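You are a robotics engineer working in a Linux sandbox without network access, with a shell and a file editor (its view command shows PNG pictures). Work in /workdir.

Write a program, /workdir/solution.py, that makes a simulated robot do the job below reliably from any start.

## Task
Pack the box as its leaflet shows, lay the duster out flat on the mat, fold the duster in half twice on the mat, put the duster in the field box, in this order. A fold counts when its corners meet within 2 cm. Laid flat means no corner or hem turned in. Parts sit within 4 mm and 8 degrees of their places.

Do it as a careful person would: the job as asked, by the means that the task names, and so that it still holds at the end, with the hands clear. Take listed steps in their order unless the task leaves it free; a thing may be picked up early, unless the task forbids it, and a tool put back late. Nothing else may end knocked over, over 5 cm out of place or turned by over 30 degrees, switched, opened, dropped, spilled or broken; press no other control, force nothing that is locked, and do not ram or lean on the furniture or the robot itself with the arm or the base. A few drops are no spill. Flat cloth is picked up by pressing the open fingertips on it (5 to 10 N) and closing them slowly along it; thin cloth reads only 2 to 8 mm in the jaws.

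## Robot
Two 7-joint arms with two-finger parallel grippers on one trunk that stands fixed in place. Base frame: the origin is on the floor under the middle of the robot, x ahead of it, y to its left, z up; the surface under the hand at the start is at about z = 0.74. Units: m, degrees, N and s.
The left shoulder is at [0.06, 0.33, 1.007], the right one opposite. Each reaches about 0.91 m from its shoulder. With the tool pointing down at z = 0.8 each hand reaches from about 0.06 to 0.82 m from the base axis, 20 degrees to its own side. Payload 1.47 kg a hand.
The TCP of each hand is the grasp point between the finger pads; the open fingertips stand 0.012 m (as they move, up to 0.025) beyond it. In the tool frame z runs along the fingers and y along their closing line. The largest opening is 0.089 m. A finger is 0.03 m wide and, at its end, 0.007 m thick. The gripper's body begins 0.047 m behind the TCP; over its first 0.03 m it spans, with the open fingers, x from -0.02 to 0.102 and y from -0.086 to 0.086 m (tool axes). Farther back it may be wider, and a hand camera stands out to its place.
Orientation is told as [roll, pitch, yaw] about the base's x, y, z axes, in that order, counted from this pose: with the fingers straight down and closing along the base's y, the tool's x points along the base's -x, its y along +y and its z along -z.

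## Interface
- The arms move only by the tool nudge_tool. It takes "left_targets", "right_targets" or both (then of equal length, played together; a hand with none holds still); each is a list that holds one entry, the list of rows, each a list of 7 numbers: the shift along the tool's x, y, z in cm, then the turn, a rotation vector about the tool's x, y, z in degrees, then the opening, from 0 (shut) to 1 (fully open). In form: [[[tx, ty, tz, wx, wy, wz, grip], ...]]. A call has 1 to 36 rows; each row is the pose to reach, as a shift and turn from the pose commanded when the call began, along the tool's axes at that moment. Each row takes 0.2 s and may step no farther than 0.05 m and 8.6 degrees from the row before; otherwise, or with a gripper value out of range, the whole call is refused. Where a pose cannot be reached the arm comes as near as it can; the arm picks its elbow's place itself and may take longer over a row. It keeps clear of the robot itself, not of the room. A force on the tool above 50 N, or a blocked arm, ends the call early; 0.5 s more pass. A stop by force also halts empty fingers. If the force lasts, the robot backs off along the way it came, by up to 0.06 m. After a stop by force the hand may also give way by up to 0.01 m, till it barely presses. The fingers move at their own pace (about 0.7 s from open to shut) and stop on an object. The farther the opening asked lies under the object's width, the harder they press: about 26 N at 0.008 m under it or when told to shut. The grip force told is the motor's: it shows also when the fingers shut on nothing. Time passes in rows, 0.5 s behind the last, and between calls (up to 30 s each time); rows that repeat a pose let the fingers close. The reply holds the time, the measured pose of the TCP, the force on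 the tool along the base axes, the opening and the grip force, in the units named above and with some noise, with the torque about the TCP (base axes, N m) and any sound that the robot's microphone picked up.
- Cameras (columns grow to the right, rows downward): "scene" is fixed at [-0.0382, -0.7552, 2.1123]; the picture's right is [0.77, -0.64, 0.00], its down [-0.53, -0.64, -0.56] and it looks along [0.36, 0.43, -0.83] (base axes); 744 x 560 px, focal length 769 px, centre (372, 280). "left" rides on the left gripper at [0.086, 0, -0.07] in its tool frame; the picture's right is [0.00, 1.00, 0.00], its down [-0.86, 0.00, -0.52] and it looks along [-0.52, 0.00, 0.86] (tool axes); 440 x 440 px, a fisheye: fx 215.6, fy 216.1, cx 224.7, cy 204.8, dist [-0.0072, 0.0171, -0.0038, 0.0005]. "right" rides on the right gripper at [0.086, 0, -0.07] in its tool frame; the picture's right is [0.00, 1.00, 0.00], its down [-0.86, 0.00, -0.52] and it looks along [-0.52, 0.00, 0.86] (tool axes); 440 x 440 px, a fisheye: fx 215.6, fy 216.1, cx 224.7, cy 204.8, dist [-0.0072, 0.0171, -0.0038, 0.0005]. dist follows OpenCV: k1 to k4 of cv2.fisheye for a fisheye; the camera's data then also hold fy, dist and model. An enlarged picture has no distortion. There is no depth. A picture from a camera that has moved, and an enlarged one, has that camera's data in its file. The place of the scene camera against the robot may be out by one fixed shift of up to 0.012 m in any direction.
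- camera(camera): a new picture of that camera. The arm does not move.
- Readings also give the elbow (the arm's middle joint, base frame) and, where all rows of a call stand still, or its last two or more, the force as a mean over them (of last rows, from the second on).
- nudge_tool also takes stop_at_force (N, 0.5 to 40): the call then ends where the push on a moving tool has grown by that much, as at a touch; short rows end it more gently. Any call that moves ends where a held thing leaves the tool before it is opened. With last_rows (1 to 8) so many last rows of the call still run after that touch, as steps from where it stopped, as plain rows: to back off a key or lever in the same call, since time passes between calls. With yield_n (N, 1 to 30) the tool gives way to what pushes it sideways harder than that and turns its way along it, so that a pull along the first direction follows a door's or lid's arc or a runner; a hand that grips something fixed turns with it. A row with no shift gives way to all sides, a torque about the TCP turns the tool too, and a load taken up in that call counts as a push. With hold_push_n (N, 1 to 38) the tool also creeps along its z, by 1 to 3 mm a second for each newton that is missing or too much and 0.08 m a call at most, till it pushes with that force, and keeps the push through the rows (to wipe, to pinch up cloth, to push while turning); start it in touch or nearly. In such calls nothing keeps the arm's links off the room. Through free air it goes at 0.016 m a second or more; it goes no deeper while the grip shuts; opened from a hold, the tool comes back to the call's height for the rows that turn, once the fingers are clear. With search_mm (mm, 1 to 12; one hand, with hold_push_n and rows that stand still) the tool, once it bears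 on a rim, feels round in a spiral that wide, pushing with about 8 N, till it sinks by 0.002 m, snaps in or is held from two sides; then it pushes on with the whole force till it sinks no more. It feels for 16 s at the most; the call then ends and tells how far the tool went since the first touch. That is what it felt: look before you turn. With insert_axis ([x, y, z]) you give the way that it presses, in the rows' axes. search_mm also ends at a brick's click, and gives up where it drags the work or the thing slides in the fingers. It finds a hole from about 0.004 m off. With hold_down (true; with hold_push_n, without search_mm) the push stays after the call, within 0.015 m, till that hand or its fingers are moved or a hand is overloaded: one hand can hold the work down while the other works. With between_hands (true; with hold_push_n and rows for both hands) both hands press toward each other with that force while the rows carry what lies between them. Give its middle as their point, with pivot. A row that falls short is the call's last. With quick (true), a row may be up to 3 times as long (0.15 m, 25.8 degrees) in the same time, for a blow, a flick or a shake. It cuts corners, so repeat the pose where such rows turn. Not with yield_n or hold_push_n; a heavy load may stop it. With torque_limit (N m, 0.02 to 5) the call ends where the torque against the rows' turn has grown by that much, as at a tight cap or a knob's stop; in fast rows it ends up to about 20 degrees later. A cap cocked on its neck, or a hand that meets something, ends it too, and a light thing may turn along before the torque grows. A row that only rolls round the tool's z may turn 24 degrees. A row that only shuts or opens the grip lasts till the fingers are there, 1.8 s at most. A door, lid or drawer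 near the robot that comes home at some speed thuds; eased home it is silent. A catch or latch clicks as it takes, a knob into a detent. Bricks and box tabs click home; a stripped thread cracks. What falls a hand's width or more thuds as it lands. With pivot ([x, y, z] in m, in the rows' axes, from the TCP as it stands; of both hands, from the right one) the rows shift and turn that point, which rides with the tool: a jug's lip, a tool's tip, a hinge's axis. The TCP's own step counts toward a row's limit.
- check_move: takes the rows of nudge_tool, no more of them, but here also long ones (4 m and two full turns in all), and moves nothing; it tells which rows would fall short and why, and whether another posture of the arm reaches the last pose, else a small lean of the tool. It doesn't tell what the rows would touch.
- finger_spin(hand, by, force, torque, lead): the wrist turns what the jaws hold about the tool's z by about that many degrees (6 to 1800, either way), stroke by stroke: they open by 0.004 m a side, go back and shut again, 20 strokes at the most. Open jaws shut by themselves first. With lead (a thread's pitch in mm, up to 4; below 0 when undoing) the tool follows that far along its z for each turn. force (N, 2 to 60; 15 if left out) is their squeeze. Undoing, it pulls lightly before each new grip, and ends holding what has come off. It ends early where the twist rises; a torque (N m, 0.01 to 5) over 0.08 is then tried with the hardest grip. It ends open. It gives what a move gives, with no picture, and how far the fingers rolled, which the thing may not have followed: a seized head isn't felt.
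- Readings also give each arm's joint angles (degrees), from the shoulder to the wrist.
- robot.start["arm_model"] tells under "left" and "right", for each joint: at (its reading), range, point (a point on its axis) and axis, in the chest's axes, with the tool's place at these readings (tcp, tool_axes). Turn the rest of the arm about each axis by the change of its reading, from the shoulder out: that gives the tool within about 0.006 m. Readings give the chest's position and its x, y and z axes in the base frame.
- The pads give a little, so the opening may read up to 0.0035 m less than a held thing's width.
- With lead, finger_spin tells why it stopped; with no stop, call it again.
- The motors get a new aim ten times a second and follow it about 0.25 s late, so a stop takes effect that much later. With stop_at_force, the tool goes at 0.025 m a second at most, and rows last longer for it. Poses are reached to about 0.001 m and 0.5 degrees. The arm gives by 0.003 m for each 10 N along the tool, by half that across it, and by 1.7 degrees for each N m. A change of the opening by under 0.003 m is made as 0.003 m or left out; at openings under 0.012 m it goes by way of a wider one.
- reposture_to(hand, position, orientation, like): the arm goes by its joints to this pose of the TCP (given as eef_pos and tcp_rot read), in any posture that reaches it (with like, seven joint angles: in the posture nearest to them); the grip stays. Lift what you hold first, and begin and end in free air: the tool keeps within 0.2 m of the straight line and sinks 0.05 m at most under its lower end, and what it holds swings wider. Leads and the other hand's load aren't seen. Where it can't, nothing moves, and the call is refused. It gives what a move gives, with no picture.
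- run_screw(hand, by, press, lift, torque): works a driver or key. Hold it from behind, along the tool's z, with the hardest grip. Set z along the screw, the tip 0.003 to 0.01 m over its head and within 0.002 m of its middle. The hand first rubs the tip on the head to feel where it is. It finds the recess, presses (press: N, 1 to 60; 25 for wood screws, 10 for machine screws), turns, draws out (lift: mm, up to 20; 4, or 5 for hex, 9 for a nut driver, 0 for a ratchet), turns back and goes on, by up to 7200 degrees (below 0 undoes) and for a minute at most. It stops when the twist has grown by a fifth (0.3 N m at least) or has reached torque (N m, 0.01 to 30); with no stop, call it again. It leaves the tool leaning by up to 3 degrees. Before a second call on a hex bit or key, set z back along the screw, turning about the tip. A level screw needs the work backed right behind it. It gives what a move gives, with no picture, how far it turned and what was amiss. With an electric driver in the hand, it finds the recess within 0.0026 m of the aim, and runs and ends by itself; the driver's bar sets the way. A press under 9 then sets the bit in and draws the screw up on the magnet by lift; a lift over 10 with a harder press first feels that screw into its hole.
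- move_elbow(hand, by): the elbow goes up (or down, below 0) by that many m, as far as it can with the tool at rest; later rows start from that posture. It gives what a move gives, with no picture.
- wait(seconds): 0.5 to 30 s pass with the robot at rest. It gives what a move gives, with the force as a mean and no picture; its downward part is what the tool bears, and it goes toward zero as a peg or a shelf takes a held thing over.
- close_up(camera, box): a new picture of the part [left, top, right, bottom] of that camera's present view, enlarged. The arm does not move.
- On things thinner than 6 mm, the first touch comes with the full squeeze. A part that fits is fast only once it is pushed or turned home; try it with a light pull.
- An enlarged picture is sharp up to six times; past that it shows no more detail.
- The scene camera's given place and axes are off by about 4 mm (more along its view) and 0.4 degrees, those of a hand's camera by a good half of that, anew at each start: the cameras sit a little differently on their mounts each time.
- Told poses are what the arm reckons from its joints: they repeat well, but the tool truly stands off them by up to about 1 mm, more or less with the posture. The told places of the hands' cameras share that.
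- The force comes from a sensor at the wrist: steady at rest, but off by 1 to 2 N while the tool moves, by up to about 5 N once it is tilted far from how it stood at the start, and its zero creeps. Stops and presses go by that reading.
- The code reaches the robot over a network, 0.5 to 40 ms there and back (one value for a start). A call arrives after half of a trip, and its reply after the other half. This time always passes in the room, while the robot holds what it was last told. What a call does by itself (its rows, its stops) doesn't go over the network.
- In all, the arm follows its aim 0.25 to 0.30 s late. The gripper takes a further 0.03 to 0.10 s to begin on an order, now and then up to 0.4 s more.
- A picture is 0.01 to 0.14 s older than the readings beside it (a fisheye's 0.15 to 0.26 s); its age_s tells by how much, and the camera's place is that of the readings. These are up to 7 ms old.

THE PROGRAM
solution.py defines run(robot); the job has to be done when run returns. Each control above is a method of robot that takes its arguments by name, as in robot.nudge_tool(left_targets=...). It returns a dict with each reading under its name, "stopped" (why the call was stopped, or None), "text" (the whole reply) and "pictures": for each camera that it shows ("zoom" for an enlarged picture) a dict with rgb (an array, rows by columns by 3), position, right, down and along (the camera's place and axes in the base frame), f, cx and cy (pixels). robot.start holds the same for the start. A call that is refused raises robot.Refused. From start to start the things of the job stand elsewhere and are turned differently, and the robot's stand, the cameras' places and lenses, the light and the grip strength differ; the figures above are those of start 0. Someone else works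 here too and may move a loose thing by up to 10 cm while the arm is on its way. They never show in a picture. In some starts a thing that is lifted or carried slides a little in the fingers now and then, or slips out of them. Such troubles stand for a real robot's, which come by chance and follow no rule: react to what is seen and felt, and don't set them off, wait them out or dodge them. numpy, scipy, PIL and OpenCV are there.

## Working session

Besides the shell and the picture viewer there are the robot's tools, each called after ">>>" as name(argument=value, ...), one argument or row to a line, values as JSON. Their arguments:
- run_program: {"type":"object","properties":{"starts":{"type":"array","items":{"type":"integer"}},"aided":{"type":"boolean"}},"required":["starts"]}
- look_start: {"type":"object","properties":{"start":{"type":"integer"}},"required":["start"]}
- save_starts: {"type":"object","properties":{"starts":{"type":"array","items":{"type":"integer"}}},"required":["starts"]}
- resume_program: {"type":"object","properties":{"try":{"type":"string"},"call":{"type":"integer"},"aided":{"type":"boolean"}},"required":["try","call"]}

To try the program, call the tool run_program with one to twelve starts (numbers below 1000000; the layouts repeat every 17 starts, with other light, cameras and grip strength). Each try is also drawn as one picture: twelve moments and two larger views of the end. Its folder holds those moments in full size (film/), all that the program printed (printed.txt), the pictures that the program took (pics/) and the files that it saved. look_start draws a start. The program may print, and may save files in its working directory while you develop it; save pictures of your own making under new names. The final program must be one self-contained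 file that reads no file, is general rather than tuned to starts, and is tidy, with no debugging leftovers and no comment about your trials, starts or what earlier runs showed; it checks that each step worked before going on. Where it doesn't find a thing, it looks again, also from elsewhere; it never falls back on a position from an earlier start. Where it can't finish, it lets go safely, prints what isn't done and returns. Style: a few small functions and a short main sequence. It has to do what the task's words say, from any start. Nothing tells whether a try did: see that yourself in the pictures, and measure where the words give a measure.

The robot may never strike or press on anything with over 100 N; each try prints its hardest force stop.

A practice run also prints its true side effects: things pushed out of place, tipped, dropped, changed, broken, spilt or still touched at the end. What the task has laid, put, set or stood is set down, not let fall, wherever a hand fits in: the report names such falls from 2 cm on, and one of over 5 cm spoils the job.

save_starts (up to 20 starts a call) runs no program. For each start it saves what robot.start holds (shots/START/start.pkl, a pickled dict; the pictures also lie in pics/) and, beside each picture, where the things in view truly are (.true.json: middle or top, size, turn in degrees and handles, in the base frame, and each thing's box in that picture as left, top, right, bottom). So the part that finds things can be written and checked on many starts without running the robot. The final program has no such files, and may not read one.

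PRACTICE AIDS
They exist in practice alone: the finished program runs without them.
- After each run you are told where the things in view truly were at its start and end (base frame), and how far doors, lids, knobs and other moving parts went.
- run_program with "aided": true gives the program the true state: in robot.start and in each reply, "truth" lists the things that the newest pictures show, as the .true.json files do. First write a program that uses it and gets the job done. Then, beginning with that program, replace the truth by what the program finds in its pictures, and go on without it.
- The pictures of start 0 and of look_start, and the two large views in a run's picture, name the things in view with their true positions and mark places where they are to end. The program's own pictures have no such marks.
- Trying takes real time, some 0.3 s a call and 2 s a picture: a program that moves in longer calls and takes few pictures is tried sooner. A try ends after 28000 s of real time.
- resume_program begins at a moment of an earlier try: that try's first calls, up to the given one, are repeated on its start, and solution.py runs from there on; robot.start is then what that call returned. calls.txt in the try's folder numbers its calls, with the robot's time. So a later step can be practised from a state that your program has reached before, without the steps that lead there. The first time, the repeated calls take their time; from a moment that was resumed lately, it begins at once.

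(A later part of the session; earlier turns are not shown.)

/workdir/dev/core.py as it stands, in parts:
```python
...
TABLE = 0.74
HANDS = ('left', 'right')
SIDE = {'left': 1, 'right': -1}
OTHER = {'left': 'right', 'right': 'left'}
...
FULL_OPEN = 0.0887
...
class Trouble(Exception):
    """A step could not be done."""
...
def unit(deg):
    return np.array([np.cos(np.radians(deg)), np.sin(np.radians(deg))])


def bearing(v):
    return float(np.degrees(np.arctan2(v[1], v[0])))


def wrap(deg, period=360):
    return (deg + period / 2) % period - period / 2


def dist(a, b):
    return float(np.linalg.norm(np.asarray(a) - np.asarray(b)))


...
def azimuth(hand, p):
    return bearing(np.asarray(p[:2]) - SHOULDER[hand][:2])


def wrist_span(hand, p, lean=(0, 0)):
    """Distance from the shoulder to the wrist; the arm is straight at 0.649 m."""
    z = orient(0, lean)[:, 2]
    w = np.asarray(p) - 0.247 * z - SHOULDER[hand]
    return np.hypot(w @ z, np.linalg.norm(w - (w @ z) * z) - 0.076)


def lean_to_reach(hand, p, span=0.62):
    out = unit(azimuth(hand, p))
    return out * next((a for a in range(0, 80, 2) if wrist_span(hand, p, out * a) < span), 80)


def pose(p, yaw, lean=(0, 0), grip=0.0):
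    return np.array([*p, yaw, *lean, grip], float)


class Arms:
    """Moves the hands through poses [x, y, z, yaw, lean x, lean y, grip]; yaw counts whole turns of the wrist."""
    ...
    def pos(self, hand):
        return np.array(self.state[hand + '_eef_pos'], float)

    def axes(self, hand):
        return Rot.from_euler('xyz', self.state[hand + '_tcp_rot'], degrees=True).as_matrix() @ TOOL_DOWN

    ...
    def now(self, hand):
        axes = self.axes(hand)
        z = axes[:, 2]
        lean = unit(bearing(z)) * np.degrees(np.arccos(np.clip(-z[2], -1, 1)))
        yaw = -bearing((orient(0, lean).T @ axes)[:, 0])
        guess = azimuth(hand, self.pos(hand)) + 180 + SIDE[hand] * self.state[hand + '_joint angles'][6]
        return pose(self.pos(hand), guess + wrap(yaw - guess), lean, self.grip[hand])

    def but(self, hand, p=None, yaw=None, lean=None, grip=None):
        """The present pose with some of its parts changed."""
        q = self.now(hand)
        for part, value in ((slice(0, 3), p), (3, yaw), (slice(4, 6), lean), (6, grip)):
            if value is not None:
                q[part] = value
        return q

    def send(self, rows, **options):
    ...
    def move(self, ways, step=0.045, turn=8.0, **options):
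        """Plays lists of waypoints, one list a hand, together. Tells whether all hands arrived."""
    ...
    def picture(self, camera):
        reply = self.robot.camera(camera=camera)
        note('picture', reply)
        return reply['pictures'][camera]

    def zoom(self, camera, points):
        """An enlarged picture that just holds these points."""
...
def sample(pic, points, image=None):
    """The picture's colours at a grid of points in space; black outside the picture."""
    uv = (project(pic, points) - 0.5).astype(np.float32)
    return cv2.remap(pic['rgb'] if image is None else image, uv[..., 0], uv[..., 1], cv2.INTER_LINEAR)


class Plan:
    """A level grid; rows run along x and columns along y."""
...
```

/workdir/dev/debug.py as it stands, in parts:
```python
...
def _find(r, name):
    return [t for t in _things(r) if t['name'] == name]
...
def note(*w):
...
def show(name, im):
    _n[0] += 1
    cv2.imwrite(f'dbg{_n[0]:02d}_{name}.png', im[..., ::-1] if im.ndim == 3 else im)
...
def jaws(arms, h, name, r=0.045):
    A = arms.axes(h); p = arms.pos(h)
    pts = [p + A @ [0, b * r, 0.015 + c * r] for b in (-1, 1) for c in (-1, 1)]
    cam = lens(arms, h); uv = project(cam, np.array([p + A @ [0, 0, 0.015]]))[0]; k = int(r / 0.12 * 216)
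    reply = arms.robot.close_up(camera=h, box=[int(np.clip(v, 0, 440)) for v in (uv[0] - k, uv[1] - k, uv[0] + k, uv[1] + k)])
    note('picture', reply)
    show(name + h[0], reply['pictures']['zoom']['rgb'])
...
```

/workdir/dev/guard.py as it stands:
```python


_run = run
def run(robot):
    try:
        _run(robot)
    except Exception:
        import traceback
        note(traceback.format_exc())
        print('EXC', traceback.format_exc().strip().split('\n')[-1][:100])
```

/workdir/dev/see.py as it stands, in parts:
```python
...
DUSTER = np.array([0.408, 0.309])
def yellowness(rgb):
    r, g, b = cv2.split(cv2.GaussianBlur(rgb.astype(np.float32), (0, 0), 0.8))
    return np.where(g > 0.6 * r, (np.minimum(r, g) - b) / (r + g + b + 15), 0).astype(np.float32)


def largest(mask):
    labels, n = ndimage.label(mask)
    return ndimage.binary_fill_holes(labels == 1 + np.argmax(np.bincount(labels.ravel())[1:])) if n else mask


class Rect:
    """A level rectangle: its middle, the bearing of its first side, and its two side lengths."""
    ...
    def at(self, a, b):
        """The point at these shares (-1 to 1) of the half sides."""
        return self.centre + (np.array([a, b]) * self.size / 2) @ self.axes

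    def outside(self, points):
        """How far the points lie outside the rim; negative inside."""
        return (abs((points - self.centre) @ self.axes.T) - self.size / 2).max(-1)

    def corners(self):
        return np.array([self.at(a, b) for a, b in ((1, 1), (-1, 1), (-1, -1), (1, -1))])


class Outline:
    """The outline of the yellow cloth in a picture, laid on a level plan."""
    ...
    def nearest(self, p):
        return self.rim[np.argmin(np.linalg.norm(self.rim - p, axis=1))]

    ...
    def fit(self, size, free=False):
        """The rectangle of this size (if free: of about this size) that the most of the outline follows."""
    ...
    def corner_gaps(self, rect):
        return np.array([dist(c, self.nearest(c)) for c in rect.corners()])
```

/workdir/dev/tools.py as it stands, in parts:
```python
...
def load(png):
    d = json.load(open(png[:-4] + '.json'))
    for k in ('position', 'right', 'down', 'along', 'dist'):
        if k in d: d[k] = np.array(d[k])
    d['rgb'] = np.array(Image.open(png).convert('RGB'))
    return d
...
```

View /workdir/tmp/m.png

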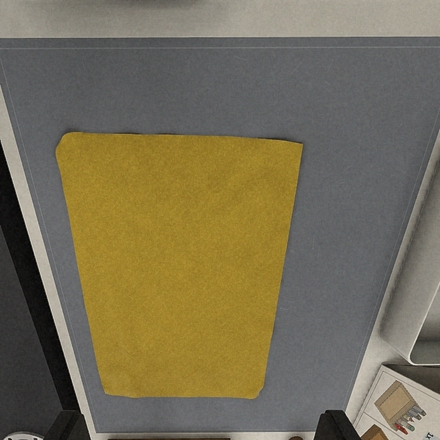

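```bash
cd /workdir; sed -i 's/^DUSTER = .*/DUSTER = np.array([0.410, 0.311])/' dev/see.py
cat >> dev/debug.py <<'E'
def draw(o, marks=(), rect=None):
    im = o.image.copy()
    px = lambda p: tuple(int(v) for v in ((np.asarray(p[:2]) - o.plan.origin) / o.plan.res)[::-1])
    for p in marks:
        cv2.circle(im, px(p), 7, (255, 0, 0), 2)
    if rect is not None:
        for p in rect.corners():
            cv2.circle(im, px(p), 2, (0, 0, 255), -1)
    return im[::-1, ::-1]
def variant(robot, n, salt=0):
    return int(abs(np.asarray(robot.start['pictures']['scene']['position']).sum()) * 1e4 // (1 + 6 * salt)) % n
E
cat > dev/cloth.py <<'E'


# ---------------------------------------------------------------- handling the duster

LOW = TABLE + 0.024                 # height of the TCP with the shut fingertips on the table
UP = np.array([0, 0, 1, 0, 0, 0, 0.0])
ONE_LAYER, TWO_LAYERS = 0.0016, 0.003


def square(centre, half, z=TABLE):
    return [[centre[0] + a * half[0], centre[1] + b * half[1], z] for a in (-1, 0, 1) for b in (-1, 0, 1)]


def nip(hand, p, closing, opening, yaw=None, drift=0):
    """A pinch at p along the bearing `closing`: the open pose, and the way the hand goes while it shuts.

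    With drift 1 the finger that lies toward that bearing stands still."""
    middle = azimuth(hand, p) + 180 if yaw is None else yaw
    slide = unit(closing) * drift * opening * FULL_OPEN / 2
    return pose([*p, LOW + 0.004], middle + wrap(closing + 90 - middle, 180), grip=opening), slide


def nip_tip(hand, tip, inset=0.03):
    """A pinch that pleats a corner along its middle line."""
    return nip(hand, tip[0] + unit(tip[1]) * inset, tip[1] + 90, 0.6)


class Duster:
    def __init__(self, arms, mat):
        self.arms, self.mat = arms, np.asarray(mat)
        self.y = float(np.clip(0.04, mat[1] - 0.07, mat[1] + 0.07))
        self.plan = Plan(self.mat + [0.03, 0], (0.33, 0.36), TABLE + 0.004)
        self.allowed = self.plan.points[..., 1] > mat[1] - 0.312
        self.slides = {}

    def parked(self, hand):
        return pose([0.42, self.mat[1] + 0.38 * SIDE[hand], 1.02], 180, grip=1)

    def viewpoint(self, hand, centre, height, yaw=None):
        yaw = 180 + 90 * SIDE[hand] if yaw is None else yaw
        p = [*(centre - 0.04 * unit(yaw)), height]
        return pose(p, yaw, lean_to_reach(hand, p, 0.63), 1)

    def look(self, hand, centre, half):
        return Outline(self.arms.zoom(hand, square(centre, half)), self.plan, self.allowed)

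    def survey(self, centre=None, half=(0.29, 0.31), height=1.12, yaw=None):
        centre = self.mat + [0.02, 0] if centre is None else centre
        self.arms.move({'left': [self.viewpoint('left', centre, height, yaw)], 'right': [self.parked('right')]}, quick=True)
        return self.look('left', centre, half)

    def measure(self, centre, size):
        """The duster's rectangle as the mean of two opposite views, in which the camera's errors cancel."""
        half = [np.hypot(*size) / 2 + 0.01] * 2
        turns = (90, 270) if self.arms.now('left')[3] < 180 else (270, 90)
        views = [self.survey(centre, half, 0.9 + size[0] / 2, yaw) for yaw in turns]
        a, b = (view.fit(size, free=True) for view in views)
        show('measure', draw(views[1], rect=b))
        note('measure', a.centre, b.centre, a.size, b.size, a.angle, b.angle, 'gaps', views[1].corner_gaps(b), 'dev', b.outside(views[1].rim).min(), b.outside(views[1].rim).max())
        return Rect(*(a.centre + b.centre) / 2, a.angle + wrap(b.angle - a.angle, 180) / 2, *(a.size + b.size) / 2)

    def carry(self, ways, holders, **options):
        arrived = self.arms.move(ways, **options)
        if any(self.arms.width(h) < 0.0008 for h in holders):
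            raise Trouble('the duster slipped')
        if not arrived and 'stop_at_force' not in options:
            raise Trouble('a hand was stopped on its way')

    def rub(self, hands, openings, force):
        """Works the fingers along the cloth under a light press."""
        rows = {}
        for h in hands:
            q, (wide, slide) = self.arms.now(h), self.slides[h]
            rows[h] = [np.r_[q[:2] + slide * (q[6] / wide - t) + 0.0006 * (i % 2) * unit(q[3]), q[2:6], wide * t]
                       for i, t in enumerate(openings)]
        self.arms.send(rows, hold_push_n=force)

    def pinch(self, nips, force=6, least=ONE_LAYER):
        """Pinches the cloth and raises it a little. Where a hand has too little of it, puts it back and tells so."""
        arms = self.arms
        note('pinch', nips, force)
        self.slides.update({h: (q[6], slide) for h, (q, slide) in nips.items()})
        self.carry({h: [q + 0.1 * UP] for h, (q, _) in nips.items()}, (), quick=True)
        self.carry({h: [q + 0.02 * UP, q] for h, (q, _) in nips.items()}, ())
        arms.send({h: [q] * 6 for h, (q, _) in nips.items()}, hold_push_n=force)
        self.rub(nips, np.r_[np.linspace(1, 0, 12)[1:], 0], force)
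        arms.move({h: [arms.now(h) + 0.025 * UP] for h in nips})
        note('widths', {h: arms.width(h) for h in nips})
        if all(arms.width(h) >= (least if h == 'right' else ONE_LAYER) for h in nips):
            return True
        for h in nips: jaws(arms, h, 'miss', 0.06)  # debug
        self.smooth(nips)
        return False

    def smooth(self, hands):
        """Lets go by the reverse of the pinch, which draws the pleat flat again."""
        arms = self.arms
        arms.move({h: [arms.but(h, [*arms.pos(h)[:2], LOW + 0.003])] for h in hands})
        arms.send({h: [arms.now(h)] * 4 for h in hands}, hold_push_n=5)
        self.rub(hands, np.linspace(0.15, 1, 8), 5)
        arms.move({h: [arms.now(h) + 0.09 * UP] for h in hands})

    def release(self, hands):
        arms = self.arms
        arms.move({h: [arms.but(h, grip=arms.width(h) / FULL_OPEN + 0.17)] for h in hands})
        arms.move({h: [arms.now(h) + 0.09 * UP] for h in hands}, step=0.03)

    def let_go(self):
        """Sets down whatever the hands still hold."""
        arms = self.arms
        for h in HANDS:
            if arms.grip[h] < 0.05 and arms.width(h) > 0.0008:
                arms.move({OTHER[h]: [arms.now(OTHER[h]) + [0, 0, 0.001, 0, 0, 0, 0]]})
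                arms.move({h: [arms.but(h, [0.45, self.y + 0.14 * SIDE[h], LOW + 0.02], lean=(0, 0))]})
                self.release([h])
        arms.move({h: [arms.but(h, [*arms.pos(h)[:2], max(arms.pos(h)[2], 0.92)], grip=1)] for h in HANDS})

    def take(self, hand, find):
        """Pinches the tip that find() sees, looking anew after a miss."""
        for inset, force in ((0.03, 6), (0.04, 10), (0.05, 14)):
            tip = find()
            if self.pinch({hand: nip_tip(hand, tip, inset)}, force):
                return tip[0]
        raise Trouble('the pinch does not take')

    def hang_length(self, holder):
        arms = self.arms
        top = arms.pos(holder) + (LOW - TABLE) * arms.axes(holder)[:, 2]
        pic = arms.picture(OTHER[holder])
        across = unit(bearing(top - pic['position']) + 90)
        u, z = np.meshgrid(np.arange(-0.13, 0.13, 0.002), np.arange(top[2], TABLE - 0.06, -0.002))
        points = np.dstack([top[0] + u * across[0], top[1] + u * across[1], z])
        mask = largest(sample(pic, points, yellowness(pic['rgb'])) > 0.13)
        show('hang', sample(pic, points))
        if mask.sum() < 500:
            raise Trouble('the duster is not seen hanging')
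        return top[2] - z[mask].min()

    def trail(self, holder):
        """Hangs the duster from one hand, draws its lowest tip out on the mat and takes that with the other hand."""
        arms, picker, s = self.arms, OTHER[holder], SIDE[holder]
        top = np.array([0.46, self.mat[1] - 0.06 * s, 1.29])
        yaw = arms.now(holder)[3]
        yaw = 90 if yaw < 180 else 270
        watch = pose([0.45, self.mat[1] - 0.36 * s, 1.04], 180 - 90 * s, (0, 28 * s), 1)
        self.carry({holder: [arms.but(holder, (arms.pos(holder) + top) / 2), pose(top, yaw, lean_to_reach(holder, top))],
                    picker: [watch]}, [holder])
        length = self.hang_length(holder)
        note('hang', length)
        a = [0.46, top[1], min(top[2], LOW + length + 0.03)]
        b = [0.46, self.mat[1] + 0.25 * s, max(LOW + length - 0.15, 0.8)]
        view = self.viewpoint(picker, np.array([0.46, self.mat[1] - 0.14 * s]), 1.04)
        self.carry({holder: [pose(q, yaw, lean_to_reach(holder, q)) for q in (a, b)], picker: [watch, view]}, [holder], step=0.035)

        def find():
            arms.move({picker: [view]}, quick=True)
            o = self.look(picker, [0.46, self.mat[1] + 0.02 * s], (0.17, 0.19))
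            end = o.rim[np.argmax(np.linalg.norm(o.rim - b[:2], axis=1) * (s * (o.rim[:, 1] - b[1]) < 0))]
            tip = next((t for t in o.tips() if dist(t[0], end) < 0.02), (end, bearing(b[:2] - end)))
            show('trail', draw(o, [tip[0]]))
            return tip
        self.take(picker, find)
        return length

    def drape(self, hang, line, start, end, span=None, splay=None):
        """Hangs the cloth between both hands, their line at this bearing, and draws it out on the mat from start to end.

        Given a rough span, the hands also pull it taut, each turned by `splay` against their line."""
        arms = self.arms
        gap = arms.pos('left') - arms.pos('right')
        middle = arms.pos('right')[:2] + gap[:2] / 2
        was = line + wrap(bearing(gap) - line)
        yaws = {h: arms.now(h)[3] - was for h in HANDS}
        if span:
            yaws = {h: y + wrap(splay * SIDE[h] - y, 180) for h, y in yaws.items()}

        def place(legs, width):
            ways = {h: [] for h in HANDS}
            for centre, height, angle in legs:
                for h in HANDS:
                    p = [*(centre + SIDE[h] * width / 2 * unit(angle)), LOW + height]
                    ways[h].append(pose(p, yaws[h] + angle, lean_to_reach(h, p, 0.635)))
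            return ways
        top = hang + 0.025
        if span:
            self.carry(place([(start, top, line)], span - 0.05), HANDS, step=0.04)
            self.carry(place([(start, top, line)], span + 0.07), HANDS, step=0.005, stop_at_force=2.5)
            width = dist(arms.pos('left')[:2], arms.pos('right')[:2]) - 0.008
        else:
            width = np.hypot(*gap[:2]) + 0.002
            middle[0] = min(middle[0], 0.6)
            legs = [(middle + (start - middle) * t, top, was + (line - was) * t) for t in np.linspace(0, 1, 2 + int(abs(line - was) / 12))]
            self.carry(place(legs, width), HANDS, step=0.035)
        note('drape', width, span, {h: arms.width(h) for h in HANDS})
        way = unit(bearing(end - start))
        self.carry(place([(start, hang + 0.005, line), (start + 0.07 * way, hang - 0.025, line),
                          (end - 0.035 * way, 0.02, line), (end, 0.005, line)], width), HANDS, step=0.025)
        return width

    def draw_out(self, away, hang=0.29, **options):
        near, far = np.array([0.275, self.y]), np.array([0.645, self.y])
        return self.drape(hang, 90, *((near, far) if away else (far, near)), **options)

    def grab(self, outline, middle):
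        """Takes the duster with one hand, by a tip or in its middle."""
        def cost(choice):
            hand, (p, _, angle) = choice
            return angle * 0.001 - dist(p, outline.centre) + 0.2 * wrist_span(hand, [*p, 0.87]) + 5 * max(0, p[0] - 0.64)
        hand, (p, heading, _) = min(((h, t) for h in HANDS for t in outline.tips(widest=170)), key=cost)
        p = outline.centre if middle and outline.centre[0] < 0.65 else p + 0.025 * unit(heading)
        show('heap', draw(outline, [p]))
        self.arms.move({OTHER[hand]: [self.parked(OTHER[hand])]}, quick=True)
        if not self.pinch({hand: nip(hand, p, 0, 0.6)}, 8):
            raise Trouble('the pinch does not take')
        return hand

    def unfurl(self, holder):
        """Finds two opposite corners by hanging, then a third, and draws the duster out by a long side."""
        arms = self.arms
        for k in range(4):
            length = self.trail(holder)
            if length > (0.43 if k else 0.47):
                break
            self.carry({holder: [arms.but(holder, [*arms.pos(holder)[:2], LOW + 0.03], lean=(0, 0))]}, HANDS)
            self.release([holder])
            holder = OTHER[holder]
        self.draw_out(False, 0.24, span=length - 0.035, splay=0)
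        self.smooth([holder])
        held = arms.pos(OTHER[holder])[:2]

        def find():
            arms.move({holder: [self.viewpoint(holder, np.array([0.45, self.y + 0.07 * SIDE[holder]]), 1.12)]}, quick=True)
            o = self.look(holder, [0.45, self.y], (0.22, 0.27))
            tips = [t for t in o.tips() if t[0][0] > held[0] + 0.1 and 0.24 < dist(t[0], held) < 0.43]
            note('W tips', [(t[0], round(dist(t[0], held), 3), round(t[2])) for t in o.tips()])
            show('W', draw(o, [t[0] for t in tips]))
            if not tips:
                raise Trouble('no third corner shows')
            return min(tips, key=lambda t: abs(dist(t[0], held) - 0.375) + 0.0005 * abs(t[2] - 90))
        corner = self.take(holder, find)
        self.draw_out(True, span=dist(corner, held) - 0.03, splay=-45)
        self.smooth(HANDS)

    def redraw_by_corners(self, outline):
        tips = {h: max(outline.tips(), key=lambda t: t[0] @ [-1, SIDE[h]]) for h in HANDS}
        span = dist(tips['left'][0], tips['right'][0])
        show('corners', draw(outline, [t[0] for t in tips.values()]))
        if not 0.28 < span < 0.43:
            raise Trouble('no side shows')
        if self.pinch({h: nip_tip(h, tips[h]) for h in HANDS}):
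            self.draw_out(False, span=span - 0.05, splay=45)
            self.smooth(HANDS)

    def redraw_by_hem(self, outline, rect):
        """Draws the duster out again by the hem of its neater long side, so that the other side falls straight."""
        line = 55 + wrap(rect.angle - 55, 180)
        rect = Rect(*rect.centre, line, *rect.size)
        side = min((1, -1), key=lambda b: sum(dist(rect.at(a, b), outline.nearest(rect.at(a, b))) for a in (-1, -0.8, 0.8, 1)))
        nips = {}
        for h in HANDS:
            hem = outline.nearest(rect.at(0.76 * SIDE[h], side))
            nips[h] = nip(h, hem - 0.012 * side * rect.axes[1], line + 90 + 90 * SIDE[h], 0.5, drift=1)
        show('hem', draw(outline, [q[:2] for q, _ in nips.values()], rect))
        if self.pinch(nips):
            self.draw_out(side < 0)
            self.smooth(HANDS)

    def lay_flat(self):
        redrawn = 0
        for attempt in range(9):
            try:
                outline = self.survey()
                rect, share = outline.fit(DUSTER), outline.area / DUSTER.prod()
                gaps, off = outline.corner_gaps(rect), abs(rect.outside(outline.rim))
                note('FLAT?', round(share, 3), gaps, round(off.max(), 4), round(rect.angle))
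                if share > 0.96 and gaps.max() < 0.009 and off.max() < 0.009 or share > 0.9 and redrawn >= 3:
                    show('flat', draw(outline, rect=rect))
                    return rect
                if share > 0.85:
                    redrawn += 1
                    self.redraw_by_hem(outline, rect)
                elif share > 0.55 and attempt % 3:
                    self.redraw_by_corners(outline)
                else:
                    self.unfurl(self.grab(outline, attempt % 2))
            except Trouble as trouble:
                note('TROUBLE', trouble)
                self.let_go()
        raise Trouble('the duster does not lie flat')

    def first_fold(self, rect):
        """Lifts the duster by both ends of its long middle line and lays the hanging halves down together."""
        for force in (6, 10, 14):
            rect = self.measure(rect.centre, DUSTER)
            line = 55 + wrap(rect.angle - 55, 180)
            ends = {h: rect.centre + SIDE[h] * (rect.size[0] / 2 - 0.012) * unit(line) + 0.002 * unit(line + 90) * -1 for h in HANDS}
            if self.pinch({h: nip(h, ends[h], line + 90, 0.5, line + 160) for h in HANDS}, force):
                break
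        else:
            raise Trouble('the pinch does not take')
        centre, way = np.array([0.455, self.y]), unit(110)
        self.drape(0.135, 20, centre - 0.145 * way, centre + 0.06 * way)
        self.release(HANDS)
        return self.measure(centre, DUSTER * [1, 0.51])

    def second_fold(self, rect):
        for k, (force, inset, opening) in enumerate(((self.force, 0.004, 0.6), (4, 0.0, 0.7), (6, 0.0, 0.9))):
            if k:
                rect = self.measure(rect.centre, rect.size)
            line = 90 + wrap(rect.angle, 180)
            ends = {h: rect.centre + SIDE[h] * (rect.size[1] / 2 - d) * unit(line) for h, d in zip(HANDS, (0.008, inset))}
            if self.pinch({h: nip(h, ends[h], line + 90, opening, line + 90 + 90 * SIDE[h]) for h in HANDS}, force, TWO_LAYERS):
                break
        else:
            raise Trouble('the pinch does not take both layers')
        self.drape(0.18, 90, np.array([0.6, self.y]), np.array([0.34, self.y]))
        self.release(HANDS)
        return self.measure(np.array([0.42, self.y]), DUSTER * 0.51)

    def stow(self, rect, bay):
        arms = self.arms
        along = wrap(rect.angle, 180)
        arms.move({'left': [self.parked('left')]}, quick=True)
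        p = rect.centre - (rect.size[0] / 2 - 0.006) * unit(along)
        if not self.pinch({'right': nip('right', p, along, 0.55, 90, drift=1)}, 8):
            raise Trouble('the pinch does not take')
        jaws(arms, 'right', 'stow', 0.07)
        x, y, _ = arms.pos('right')
        if self.hang:
            way = [pose([x + 0.06, y, 0.96], 90 + along), pose([bay[0], bay[1] + 0.29, 0.96], 180), pose([bay[0], bay[1] + 0.29, 0.94], 180),
                   pose([bay[0], bay[1] + 0.22, 0.91], 180)]
        else:
            c = rect.centre + 0.03 * unit(along)
            way = [pose([*(c + dist(c, (x, y)) * unit(180 + a)), 0.82], 90 + a) for a in np.linspace(along, 90, 7)]
            way += [pose([bay[0], bay[1] + 0.2, 0.84], 180)]
        way += [pose([bay[0], bay[1] + 0.12, 0.85], 180, (10, 0))]
        self.carry({'right': way}, ['right'], step=0.025)
        show('drag', arms.picture('right')['rgb'])
        self.carry({'right': [pose([bay[0], bay[1], 0.83], 180, (10, 0)), pose([bay[0], bay[1] - 0.088, 0.779], 180, (10, 0))]}, ['right'], step=0.025)
        self.release(['right'])
        arms.move({'right': [self.viewpoint('right', np.array(bay), 1.0, 90)]}, quick=True)
        show('end', arms.zoom('right', square(bay, (0.14, 0.16)))['rgb'])
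E
cat > dev/main_cloth.py <<'E'


def run(robot):
    arms = Arms(robot)
    mat = np.array(_find(robot.start, 'mat')[0]['top'][:2])
    d = Duster(arms, mat)
    d.force, d.hang = (3.5, 5, 7)[variant(robot, 3)], variant(robot, 2, 1)
    note('VARIANT', d.force, d.hang)
    rect = d.lay_flat()
    note('STAGE flat')
    rect = d.first_fold(rect)
    note('STAGE fold1', rect.size)
    rect = d.second_fold(rect)
    note('STAGE fold2', rect.size)
    d.stow(rect, [0.343, mat[1] - 0.445])
    note('STAGE stowed')
E
cat dev/core.py dev/debug.py dev/see.py dev/cloth.py dev/main_cloth.py dev/guard.py > solution.py; python3 dev/fake.py 15; cut -c1-200 tmp/fake/log.txt | grep -v '^  \[' | head -60
```

```text
Q7 left [0.343 0.042 0.9  ] 189
Q7 left [0.335 0.046 0.884] 208
Q7 left [0.326 0.049 0.868] 226
Q7 left [0.326 0.049 0.828] 226
Q7 left [0.326 0.049 0.788] 226
Q7 left [0.326 0.049 0.768] 226
Q7 left [0.326 0.049 0.768] 226
Q7 left [0.326 0.049 0.768] 226
Q7 left [0.326 0.049 0.768] 226
Q7 left [0.326 0.049 0.768] 226
Q7 left [0.326 0.049 0.768] 226
Q7 left [0.326 0.049 0.768] 226
Q7 left [0.326 0.049 0.768] 226
Q7 left [0.327 0.049 0.768] 226
Q7 left [0.326 0.049 0.768] 226
Q7 left [0.327 0.049 0.768] 226
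Q7 left [0.326 0.049 0.768] 226
Q7 left [0.327 0.049 0.768] 226
Q7 left [0.326 0.049 0.768] 226
Q7 left [0.327 0.049 0.768] 226
Q7 left [0.326 0.049 0.768] 226
Q7 left [0.327 0.049 0.768] 226
Q7 left [0.326 0.049 0.768] 226
Q7 left [0.327 0.049 0.768] 226
Q7 left [0.327 0.049 0.793] 226
Q7 left [0.326 0.049 0.822] 226
Q7 left [0.326 0.049 0.852] 226
Q7 left [0.326 0.049 0.881] 226
Q7 left [0.326 0.049 0.91 ] 226
Q7 left [0.326 0.049 0.94 ] 226
Q7 left [0.326 0.049 0.969] 226
Q7 left [0.335 0.063 0.969] 218
Q7 left [0.344 0.076 0.969] 210
Q7 left [0.357 0.089 0.969] 202
Q7 left [0.369 0.103 0.969] 194
Q7 left [0.384 0.115 0.969] 185
Q7 left [0.398 0.127 0.969] 177
sim 147.4 calls 78
VARIANT 7 0
  picture TRUTH [[0.67, -0.01, 0.74], [0.67, -0.01, 0.74], [0.27, -0.01, 0.74], [0.27, -0.01, 0.74]] open 1 top 0.75
FLAT? 0.942 [0.016 0.003 0.008 0.018] 0.0155 90
pinch {'left': (array([  0.33 ,   0.213,   0.768, 180.005,   0.   ,   0.   ,   0.5  ]), array([ 0.   , -0.022])), 'right': (array([  0.33 ,  -0.099,   0.768, 180.005,   0.   ,   0.   ,   0.5  ]), arra
widths {'left': 0.003, 'right': 0.003}
drape 0.2696 None {'left': 0.003, 'right': 0.003}
  picture TRUTH [[0.67, -0.01, 0.74], [0.67, -0.01, 0.74], [0.27, -0.01, 0.74], [0.27, -0.01, 0.74]] open 1 top 0.75
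FLAT? 0.942 [0.016 0.003 0.008 0.018] 0.0155 90
pinch {'left': (array([  0.33 ,   0.213,   0.768, 180.005,   0.   ,   0.   ,   0.5  ]), array([ 0.   , -0.022])), 'right': (array([  0.33 ,  -0.099,   0.768, 180.005,   0.   ,   0.   ,   0.5  ]), arra
widths {'left': 0.003, 'right': 0.003}
drape 0.2696 None {'left': 0.003, 'right': 0.003}
  picture TRUTH [[0.67, -0.01, 0.74], [0.67, -0.01, 0.74], [0.27, -0.01, 0.74], [0.27, -0.01, 0.74]] open 1 top 0.75
FLAT? 0.942 [0.016 0.003 0.008 0.018] 0.0155 90
pinch {'left': (array([  0.33 ,   0.213,   0.768, 180.005,   0.   ,   0.   ,   0.5  ]), array([ 0.   , -0.022])), 'right': (array([  0.33 ,  -0.099,   0.768, 180.005,   0.   ,   0.   ,   0.5  ]), arra
widths {'left': 0.003, 'right': 0.003}
drape 0.2696 None {'left': 0.003, 'right': 0.003}
  picture TRUTH [[0.67, -0.01, 0.74], [0.67, -0.01, 0.74], [0.27, -0.01, 0.74], [0.27, -0.01, 0.74]] open 1 top 0.75
FLAT? 0.942 [0.016 0.003 0.008 0.018] 0.0155 90
STAGE flat
  picture TRUTH [[0.67, -0.01, 0.74], [0.67, -0.01, 0.74], [0.27, -0.01, 0.74], [0.27, -0.01, 0.74]] open 1 top 0.75
  picture TRUTH [[0.67, -0.01, 0.74], [0.67, -0.01, 0.74], [0.27, -0.01, 0.74], [0.27, -0.01, 0.74]] open 1 top 0.75
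measure [0.47  0.049] [0.47  0.049] [0.394 0.303] [0.394 0.303] 89.99812124130345 89.99812124130345 gaps [0.002 0.002 0.002 0.002] dev -0.0011665482034943775 2.0857812176672264e-05
pinch {'left': (array([  0.472,   0.234,   0.768, 269.998,   0.   ,   0.   ,   0.5  ]), array([-0.,  0.])), 'right': (array([  0.471,  -0.136,   0.768, 269.998,   0.   ,   0.   ,   0.5  ]), array([-0.
widths {'left': 0.003, 'right': 0.003}
drape 0.372 None {'left': 0.003, 'right': 0.003}
  picture TRUTH [[0.67, -0.01, 0.74], [0.67, -0.01, 0.74], [0.27, -0.01, 0.74], [0.27, -0.01, 0.74]] open 1 top 0.75
  picture TRUTH [[0.67, -0.01, 0.74], [0.67, -0.01, 0.74], [0.27, -0.01, 0.74], [0.27, -0.01, 0.74]] open 1 top 0.75
measure [0.47  0.049] [0.47  0.049] [0.394 0.303] [0.394 0.303] 89.99812123608619 89.99812123608619 gaps [0.002 0.002 0.002 0.002] dev -0.0011665482200091115 2.085783066321789e-05
STAGE fold1 [0.394 0.303]
pinch {'left': (array([  0.326,   0.049,   0.768, 359.998,   0.   ,   0.   ,   0.6  ]), array([-0., -0.])), 'right': (array([  0.617,   0.049,   0.768, 179.998,   0.   ,   0.   ,   0.6  ]), array([-0.
widths {'left': 0.003, 'right': 0.003}
drape 0.29179999999999995 None {'left': 0.003, 'right': 0.003}
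  picture TRUTH [[0.67, -0.01, 0.74], [0.67, -0.01, 0.74], [0.27, -0.01, 0.74], [0.27, -0.01, 0.74]] open 1 top 0.75
  picture TRUTH [[0.67, -0.01, 0.74], [0.67, -0.01, 0.74], [0.27, -0.01, 0.74], [0.27, -0.01, 0.74]] open 1 top 0.75
measure [0.47  0.049] [0.47  0.049] [0.303 0.394] [0.303 0.394] -0.0018787551030104688 -0.0018787551030104688 gaps [0.002 0.002 0.002 0.002] dev -0.0011665481912714881 2.0857800291484985e-05
STAGE fold2 [0.303 0.394]
pinch {'right': (array([ 0.324,  0.049,  0.768, 89.998,  0.   ,  0.   ,  0.55 ]), array([ 0.024, -0.   ]))} 8
widths {'right': 0.003}
  picture TRUTH [[0.67, -0.01, 0.74], [0.67, -0.01, 0.74], [0.27, -0.01, 0.74], [0.27, -0.01, 0.74]] open 1 top 0.75
  picture TRUTH [[0.67, -0.01, 0.74], [0.67, -0.01, 0.74], [0.27, -0.01, 0.74], [0.27, -0.01, 0.74]] open 1 top 0.75
  picture TRUTH [[0.67, -0.01, 0.74], [0.67, -0.01, 0.74], [0.27, -0.01, 0.74], [0.27, -0.01, 0.74]] open 1 top 0.75
STAGE stowed
```

```bash
cd /workdir; python3 - <<'E'
s=open('dev/cloth.py').read()
s=s.replace('''    """A pinch at p along the bearing `closing`: the open pose, and the way the hand goes while it shuts.

    With drift 1 the finger that lies toward that bearing stands still."""
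    middle = azimuth(hand, p) + 180 if yaw is None else yaw
    slide = unit(closing) * drift * opening * FULL_OPEN / 2
    return pose([*p, LOW + 0.004], middle + wrap(closing + 90 - middle, 180), grip=opening), slide
''','''    """A pinch at p along the bearing `closing`: the open pose, and how far the hand goes along its y while it shuts.

    With drift 1 the finger that lies toward that bearing stands still."""
    yaw = 180 + 20 * SIDE[hand] if yaw is None else yaw
    yaw += wrap(closing + 90 - yaw, 180)
    return pose([*p, LOW + 0.004], yaw, grip=opening), unit(closing) @ unit(yaw + 90) * drift * opening * FULL_OPEN / 2
''')
s=s.replace("q[:2] + slide * (q[6] / wide - t) +","q[:2] + slide * (q[6] / wide - t) * unit(q[3] + 90) +")
s=s.replace('''        for h in HANDS:
            if arms.grip[h] < 0.05 and arms.width(h) > 0.0008:
                arms.move({OTHER[h]: [arms.now(OTHER[h]) + [0, 0, 0.001, 0, 0, 0, 0]]})
                arms.move({h: [arms.but(h, [0.45, self.y + 0.14 * SIDE[h], LOW + 0.02], lean=(0, 0))]})
                self.release([h])
        arms.move({h: [arms.but(h, [*arms.pos(h)[:2], max(arms.pos(h)[2], 0.92)], grip=1)] for h in HANDS})
''','''        full = [h for h in HANDS if arms.grip[h] < 0.05 and arms.width(h) > 0.0008]
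        for h in set(HANDS) - set(full):
            arms.move({h: [arms.but(h, [*arms.pos(h)[:2], max(arms.pos(h)[2], 0.98)], grip=0.5), self.parked(h)]})
        if full:
            arms.move({h: [arms.but(h, [0.45, self.y + 0.14 * SIDE[h], LOW + 0.02], lean=(0, 0))] for h in full})
            self.release(full)
''')
s=s.replace("+ 0.002 * unit(line + 90) * -1 for h in HANDS}","+ 0.002 * unit(line - 90) for h in HANDS}")
s=s.replace("centre, way = np.array([0.455, self.y]), unit(110)","centre, way = np.array([0.44, self.y + 0.06]), unit(110)")
s=s.replace("(rect.size[1] / 2 - d) * unit(line) for h, d","(rect.size[1] / 2 - d) * unit(line) + 0.002 * unit(line - 90) for h, d")
open('dev/cloth.py','w').write(s)
E
cat > tmp/main_t.py <<'E'
def run(robot):
    arms = Arms(robot)
    d = Duster(arms, np.array([0.482,0.024]))
    o=d.survey()
    d.hang_length=lambda h: 0.45
    try: d.unfurl(d.grab(o,0))
    except Trouble as t: print(t); d.let_go()
    d.redraw_by_corners(o)
    Duster.hang_length(d,'left')
E
cat dev/core.py dev/debug.py dev/see.py dev/cloth.py tmp/main_t.py dev/guard.py > solution.py; python3 dev/fake.py 15 | uniq | head -20; cut -c1-200 tmp/fake/log.txt | grep -v '^  \[' | grep -v TRUTH | head -40
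cat dev/core.py dev/debug.py dev/see.py dev/cloth.py dev/main_cloth.py dev/guard.py > solution.py; python3 dev/fake.py 15 | grep -v Q7
python3 - <<'E'
import pickle,numpy as np
for s in range(12):
    p=pickle.load(open(f'/workdir/shots/{s}/start.pkl','rb'))['pictures']['scene']['position']
    v=lambda n,salt=0:int(abs(np.asarray(p).sum()) * 1e4 // (1 + 6 * salt)) % n
    print(s,v(3),v(2,1),end=' | ')
E
```

```text
REACH right [0.58  0.187 0.9  ] 0.672
REACH right [0.599 0.223 0.868] 0.705
REACH right [0.599 0.223 0.828] 0.7
REACH right [0.599 0.223 0.788] 0.697
REACH right [0.599 0.223 0.768] 0.696
REACH right [0.599 0.224 0.768] 0.696
REACH right [0.598 0.223 0.768] 0.696
REACH right [0.599 0.224 0.768] 0.696
REACH right [0.598 0.223 0.768] 0.696
REACH right [0.599 0.224 0.768] 0.696
REACH right [0.598 0.223 0.768] 0.696
REACH right [0.599 0.224 0.768] 0.696
REACH right [0.598 0.223 0.768] 0.696
REACH right [0.599 0.224 0.768] 0.696
REACH right [0.598 0.223 0.768] 0.696
REACH right [0.599 0.224 0.768] 0.696
REACH right [0.598 0.223 0.768] 0.696
REACH right [0.598 0.223 0.793] 0.697
REACH right [0.575 0.2   0.813] 0.666
EXC Trouble: the duster is not seen hanging
pinch {'left': (array([  0.337,   0.227,   0.768, 270.   ,   0.   ,   0.   ,   0.6  ]), np.float64(0.0))} 8
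widths {'left': 0.003}
hang 0.45
pinch {'right': (array([  0.599,  -0.126,   0.768, 134.695,   0.   ,   0.   ,   0.6  ]), np.float64(0.0))} 6
widths {'right': 0.003}
hang 0.45
pinch {'left': (array([  0.599,   0.223,   0.768, 224.467,   0.   ,   0.   ,   0.6  ]), np.float64(0.0))} 6
widths {'left': 0.003}
drape 0.477 0.41500000000000004 {'left': 0.003, 'right': 0.003}
W tips [(array([ 0.319, -0.147]), 0.428, 95), (array([ 0.62 , -0.147]), 0.547, 95), (array([0.62 , 0.244]), 0.347, 95), (array([0.319, 0.244]), 0.056, 95)]
pinch {'right': (array([  0.599,   0.223,   0.768, 224.467,   0.   ,   0.   ,   0.6  ]), np.float64(0.0))} 6
widths {'right': 0.003}
drape 0.3786 0.31669706020560073 {'left': 0.003, 'right': 0.003}
pinch {'left': (array([  0.34 ,   0.223,   0.768, 135.613,   0.   ,   0.   ,   0.6  ]), np.float64(-0.0)), 'right': (array([  0.34 ,  -0.126,   0.768, 224.898,   0.   ,   0.   ,   0.6  ]), np.float64(
widths {'left': 0.003, 'right': 0.003}
drape 0.4032 0.34118045250390017 {'left': 0.003, 'right': 0.003}
Traceback (most recent call last):
  File "solution.py", line 681, in run
    _run(robot)
    ~~~~^^^^^^^
  File "solution.py", line 675, in run
    Duster.hang_length(d,'left')
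    ~~~~~~~~~~~~~~~~~~^^^^^^^^^^
  File "solution.py", line 460, in hang_length
    raise Trouble('the duster is not seen hanging')
Trouble: the duster is not seen hanging

sim 147.4 calls 78
0 0 0 | 1 2 1 | 2 0 0 | 3 0 1 | 4 1 0 | 5 2 0 | 6 1 0 | 7 0 1 | 8 1 1 | 9 1 0 | 10 1 0 | 11 1 0 | 
```

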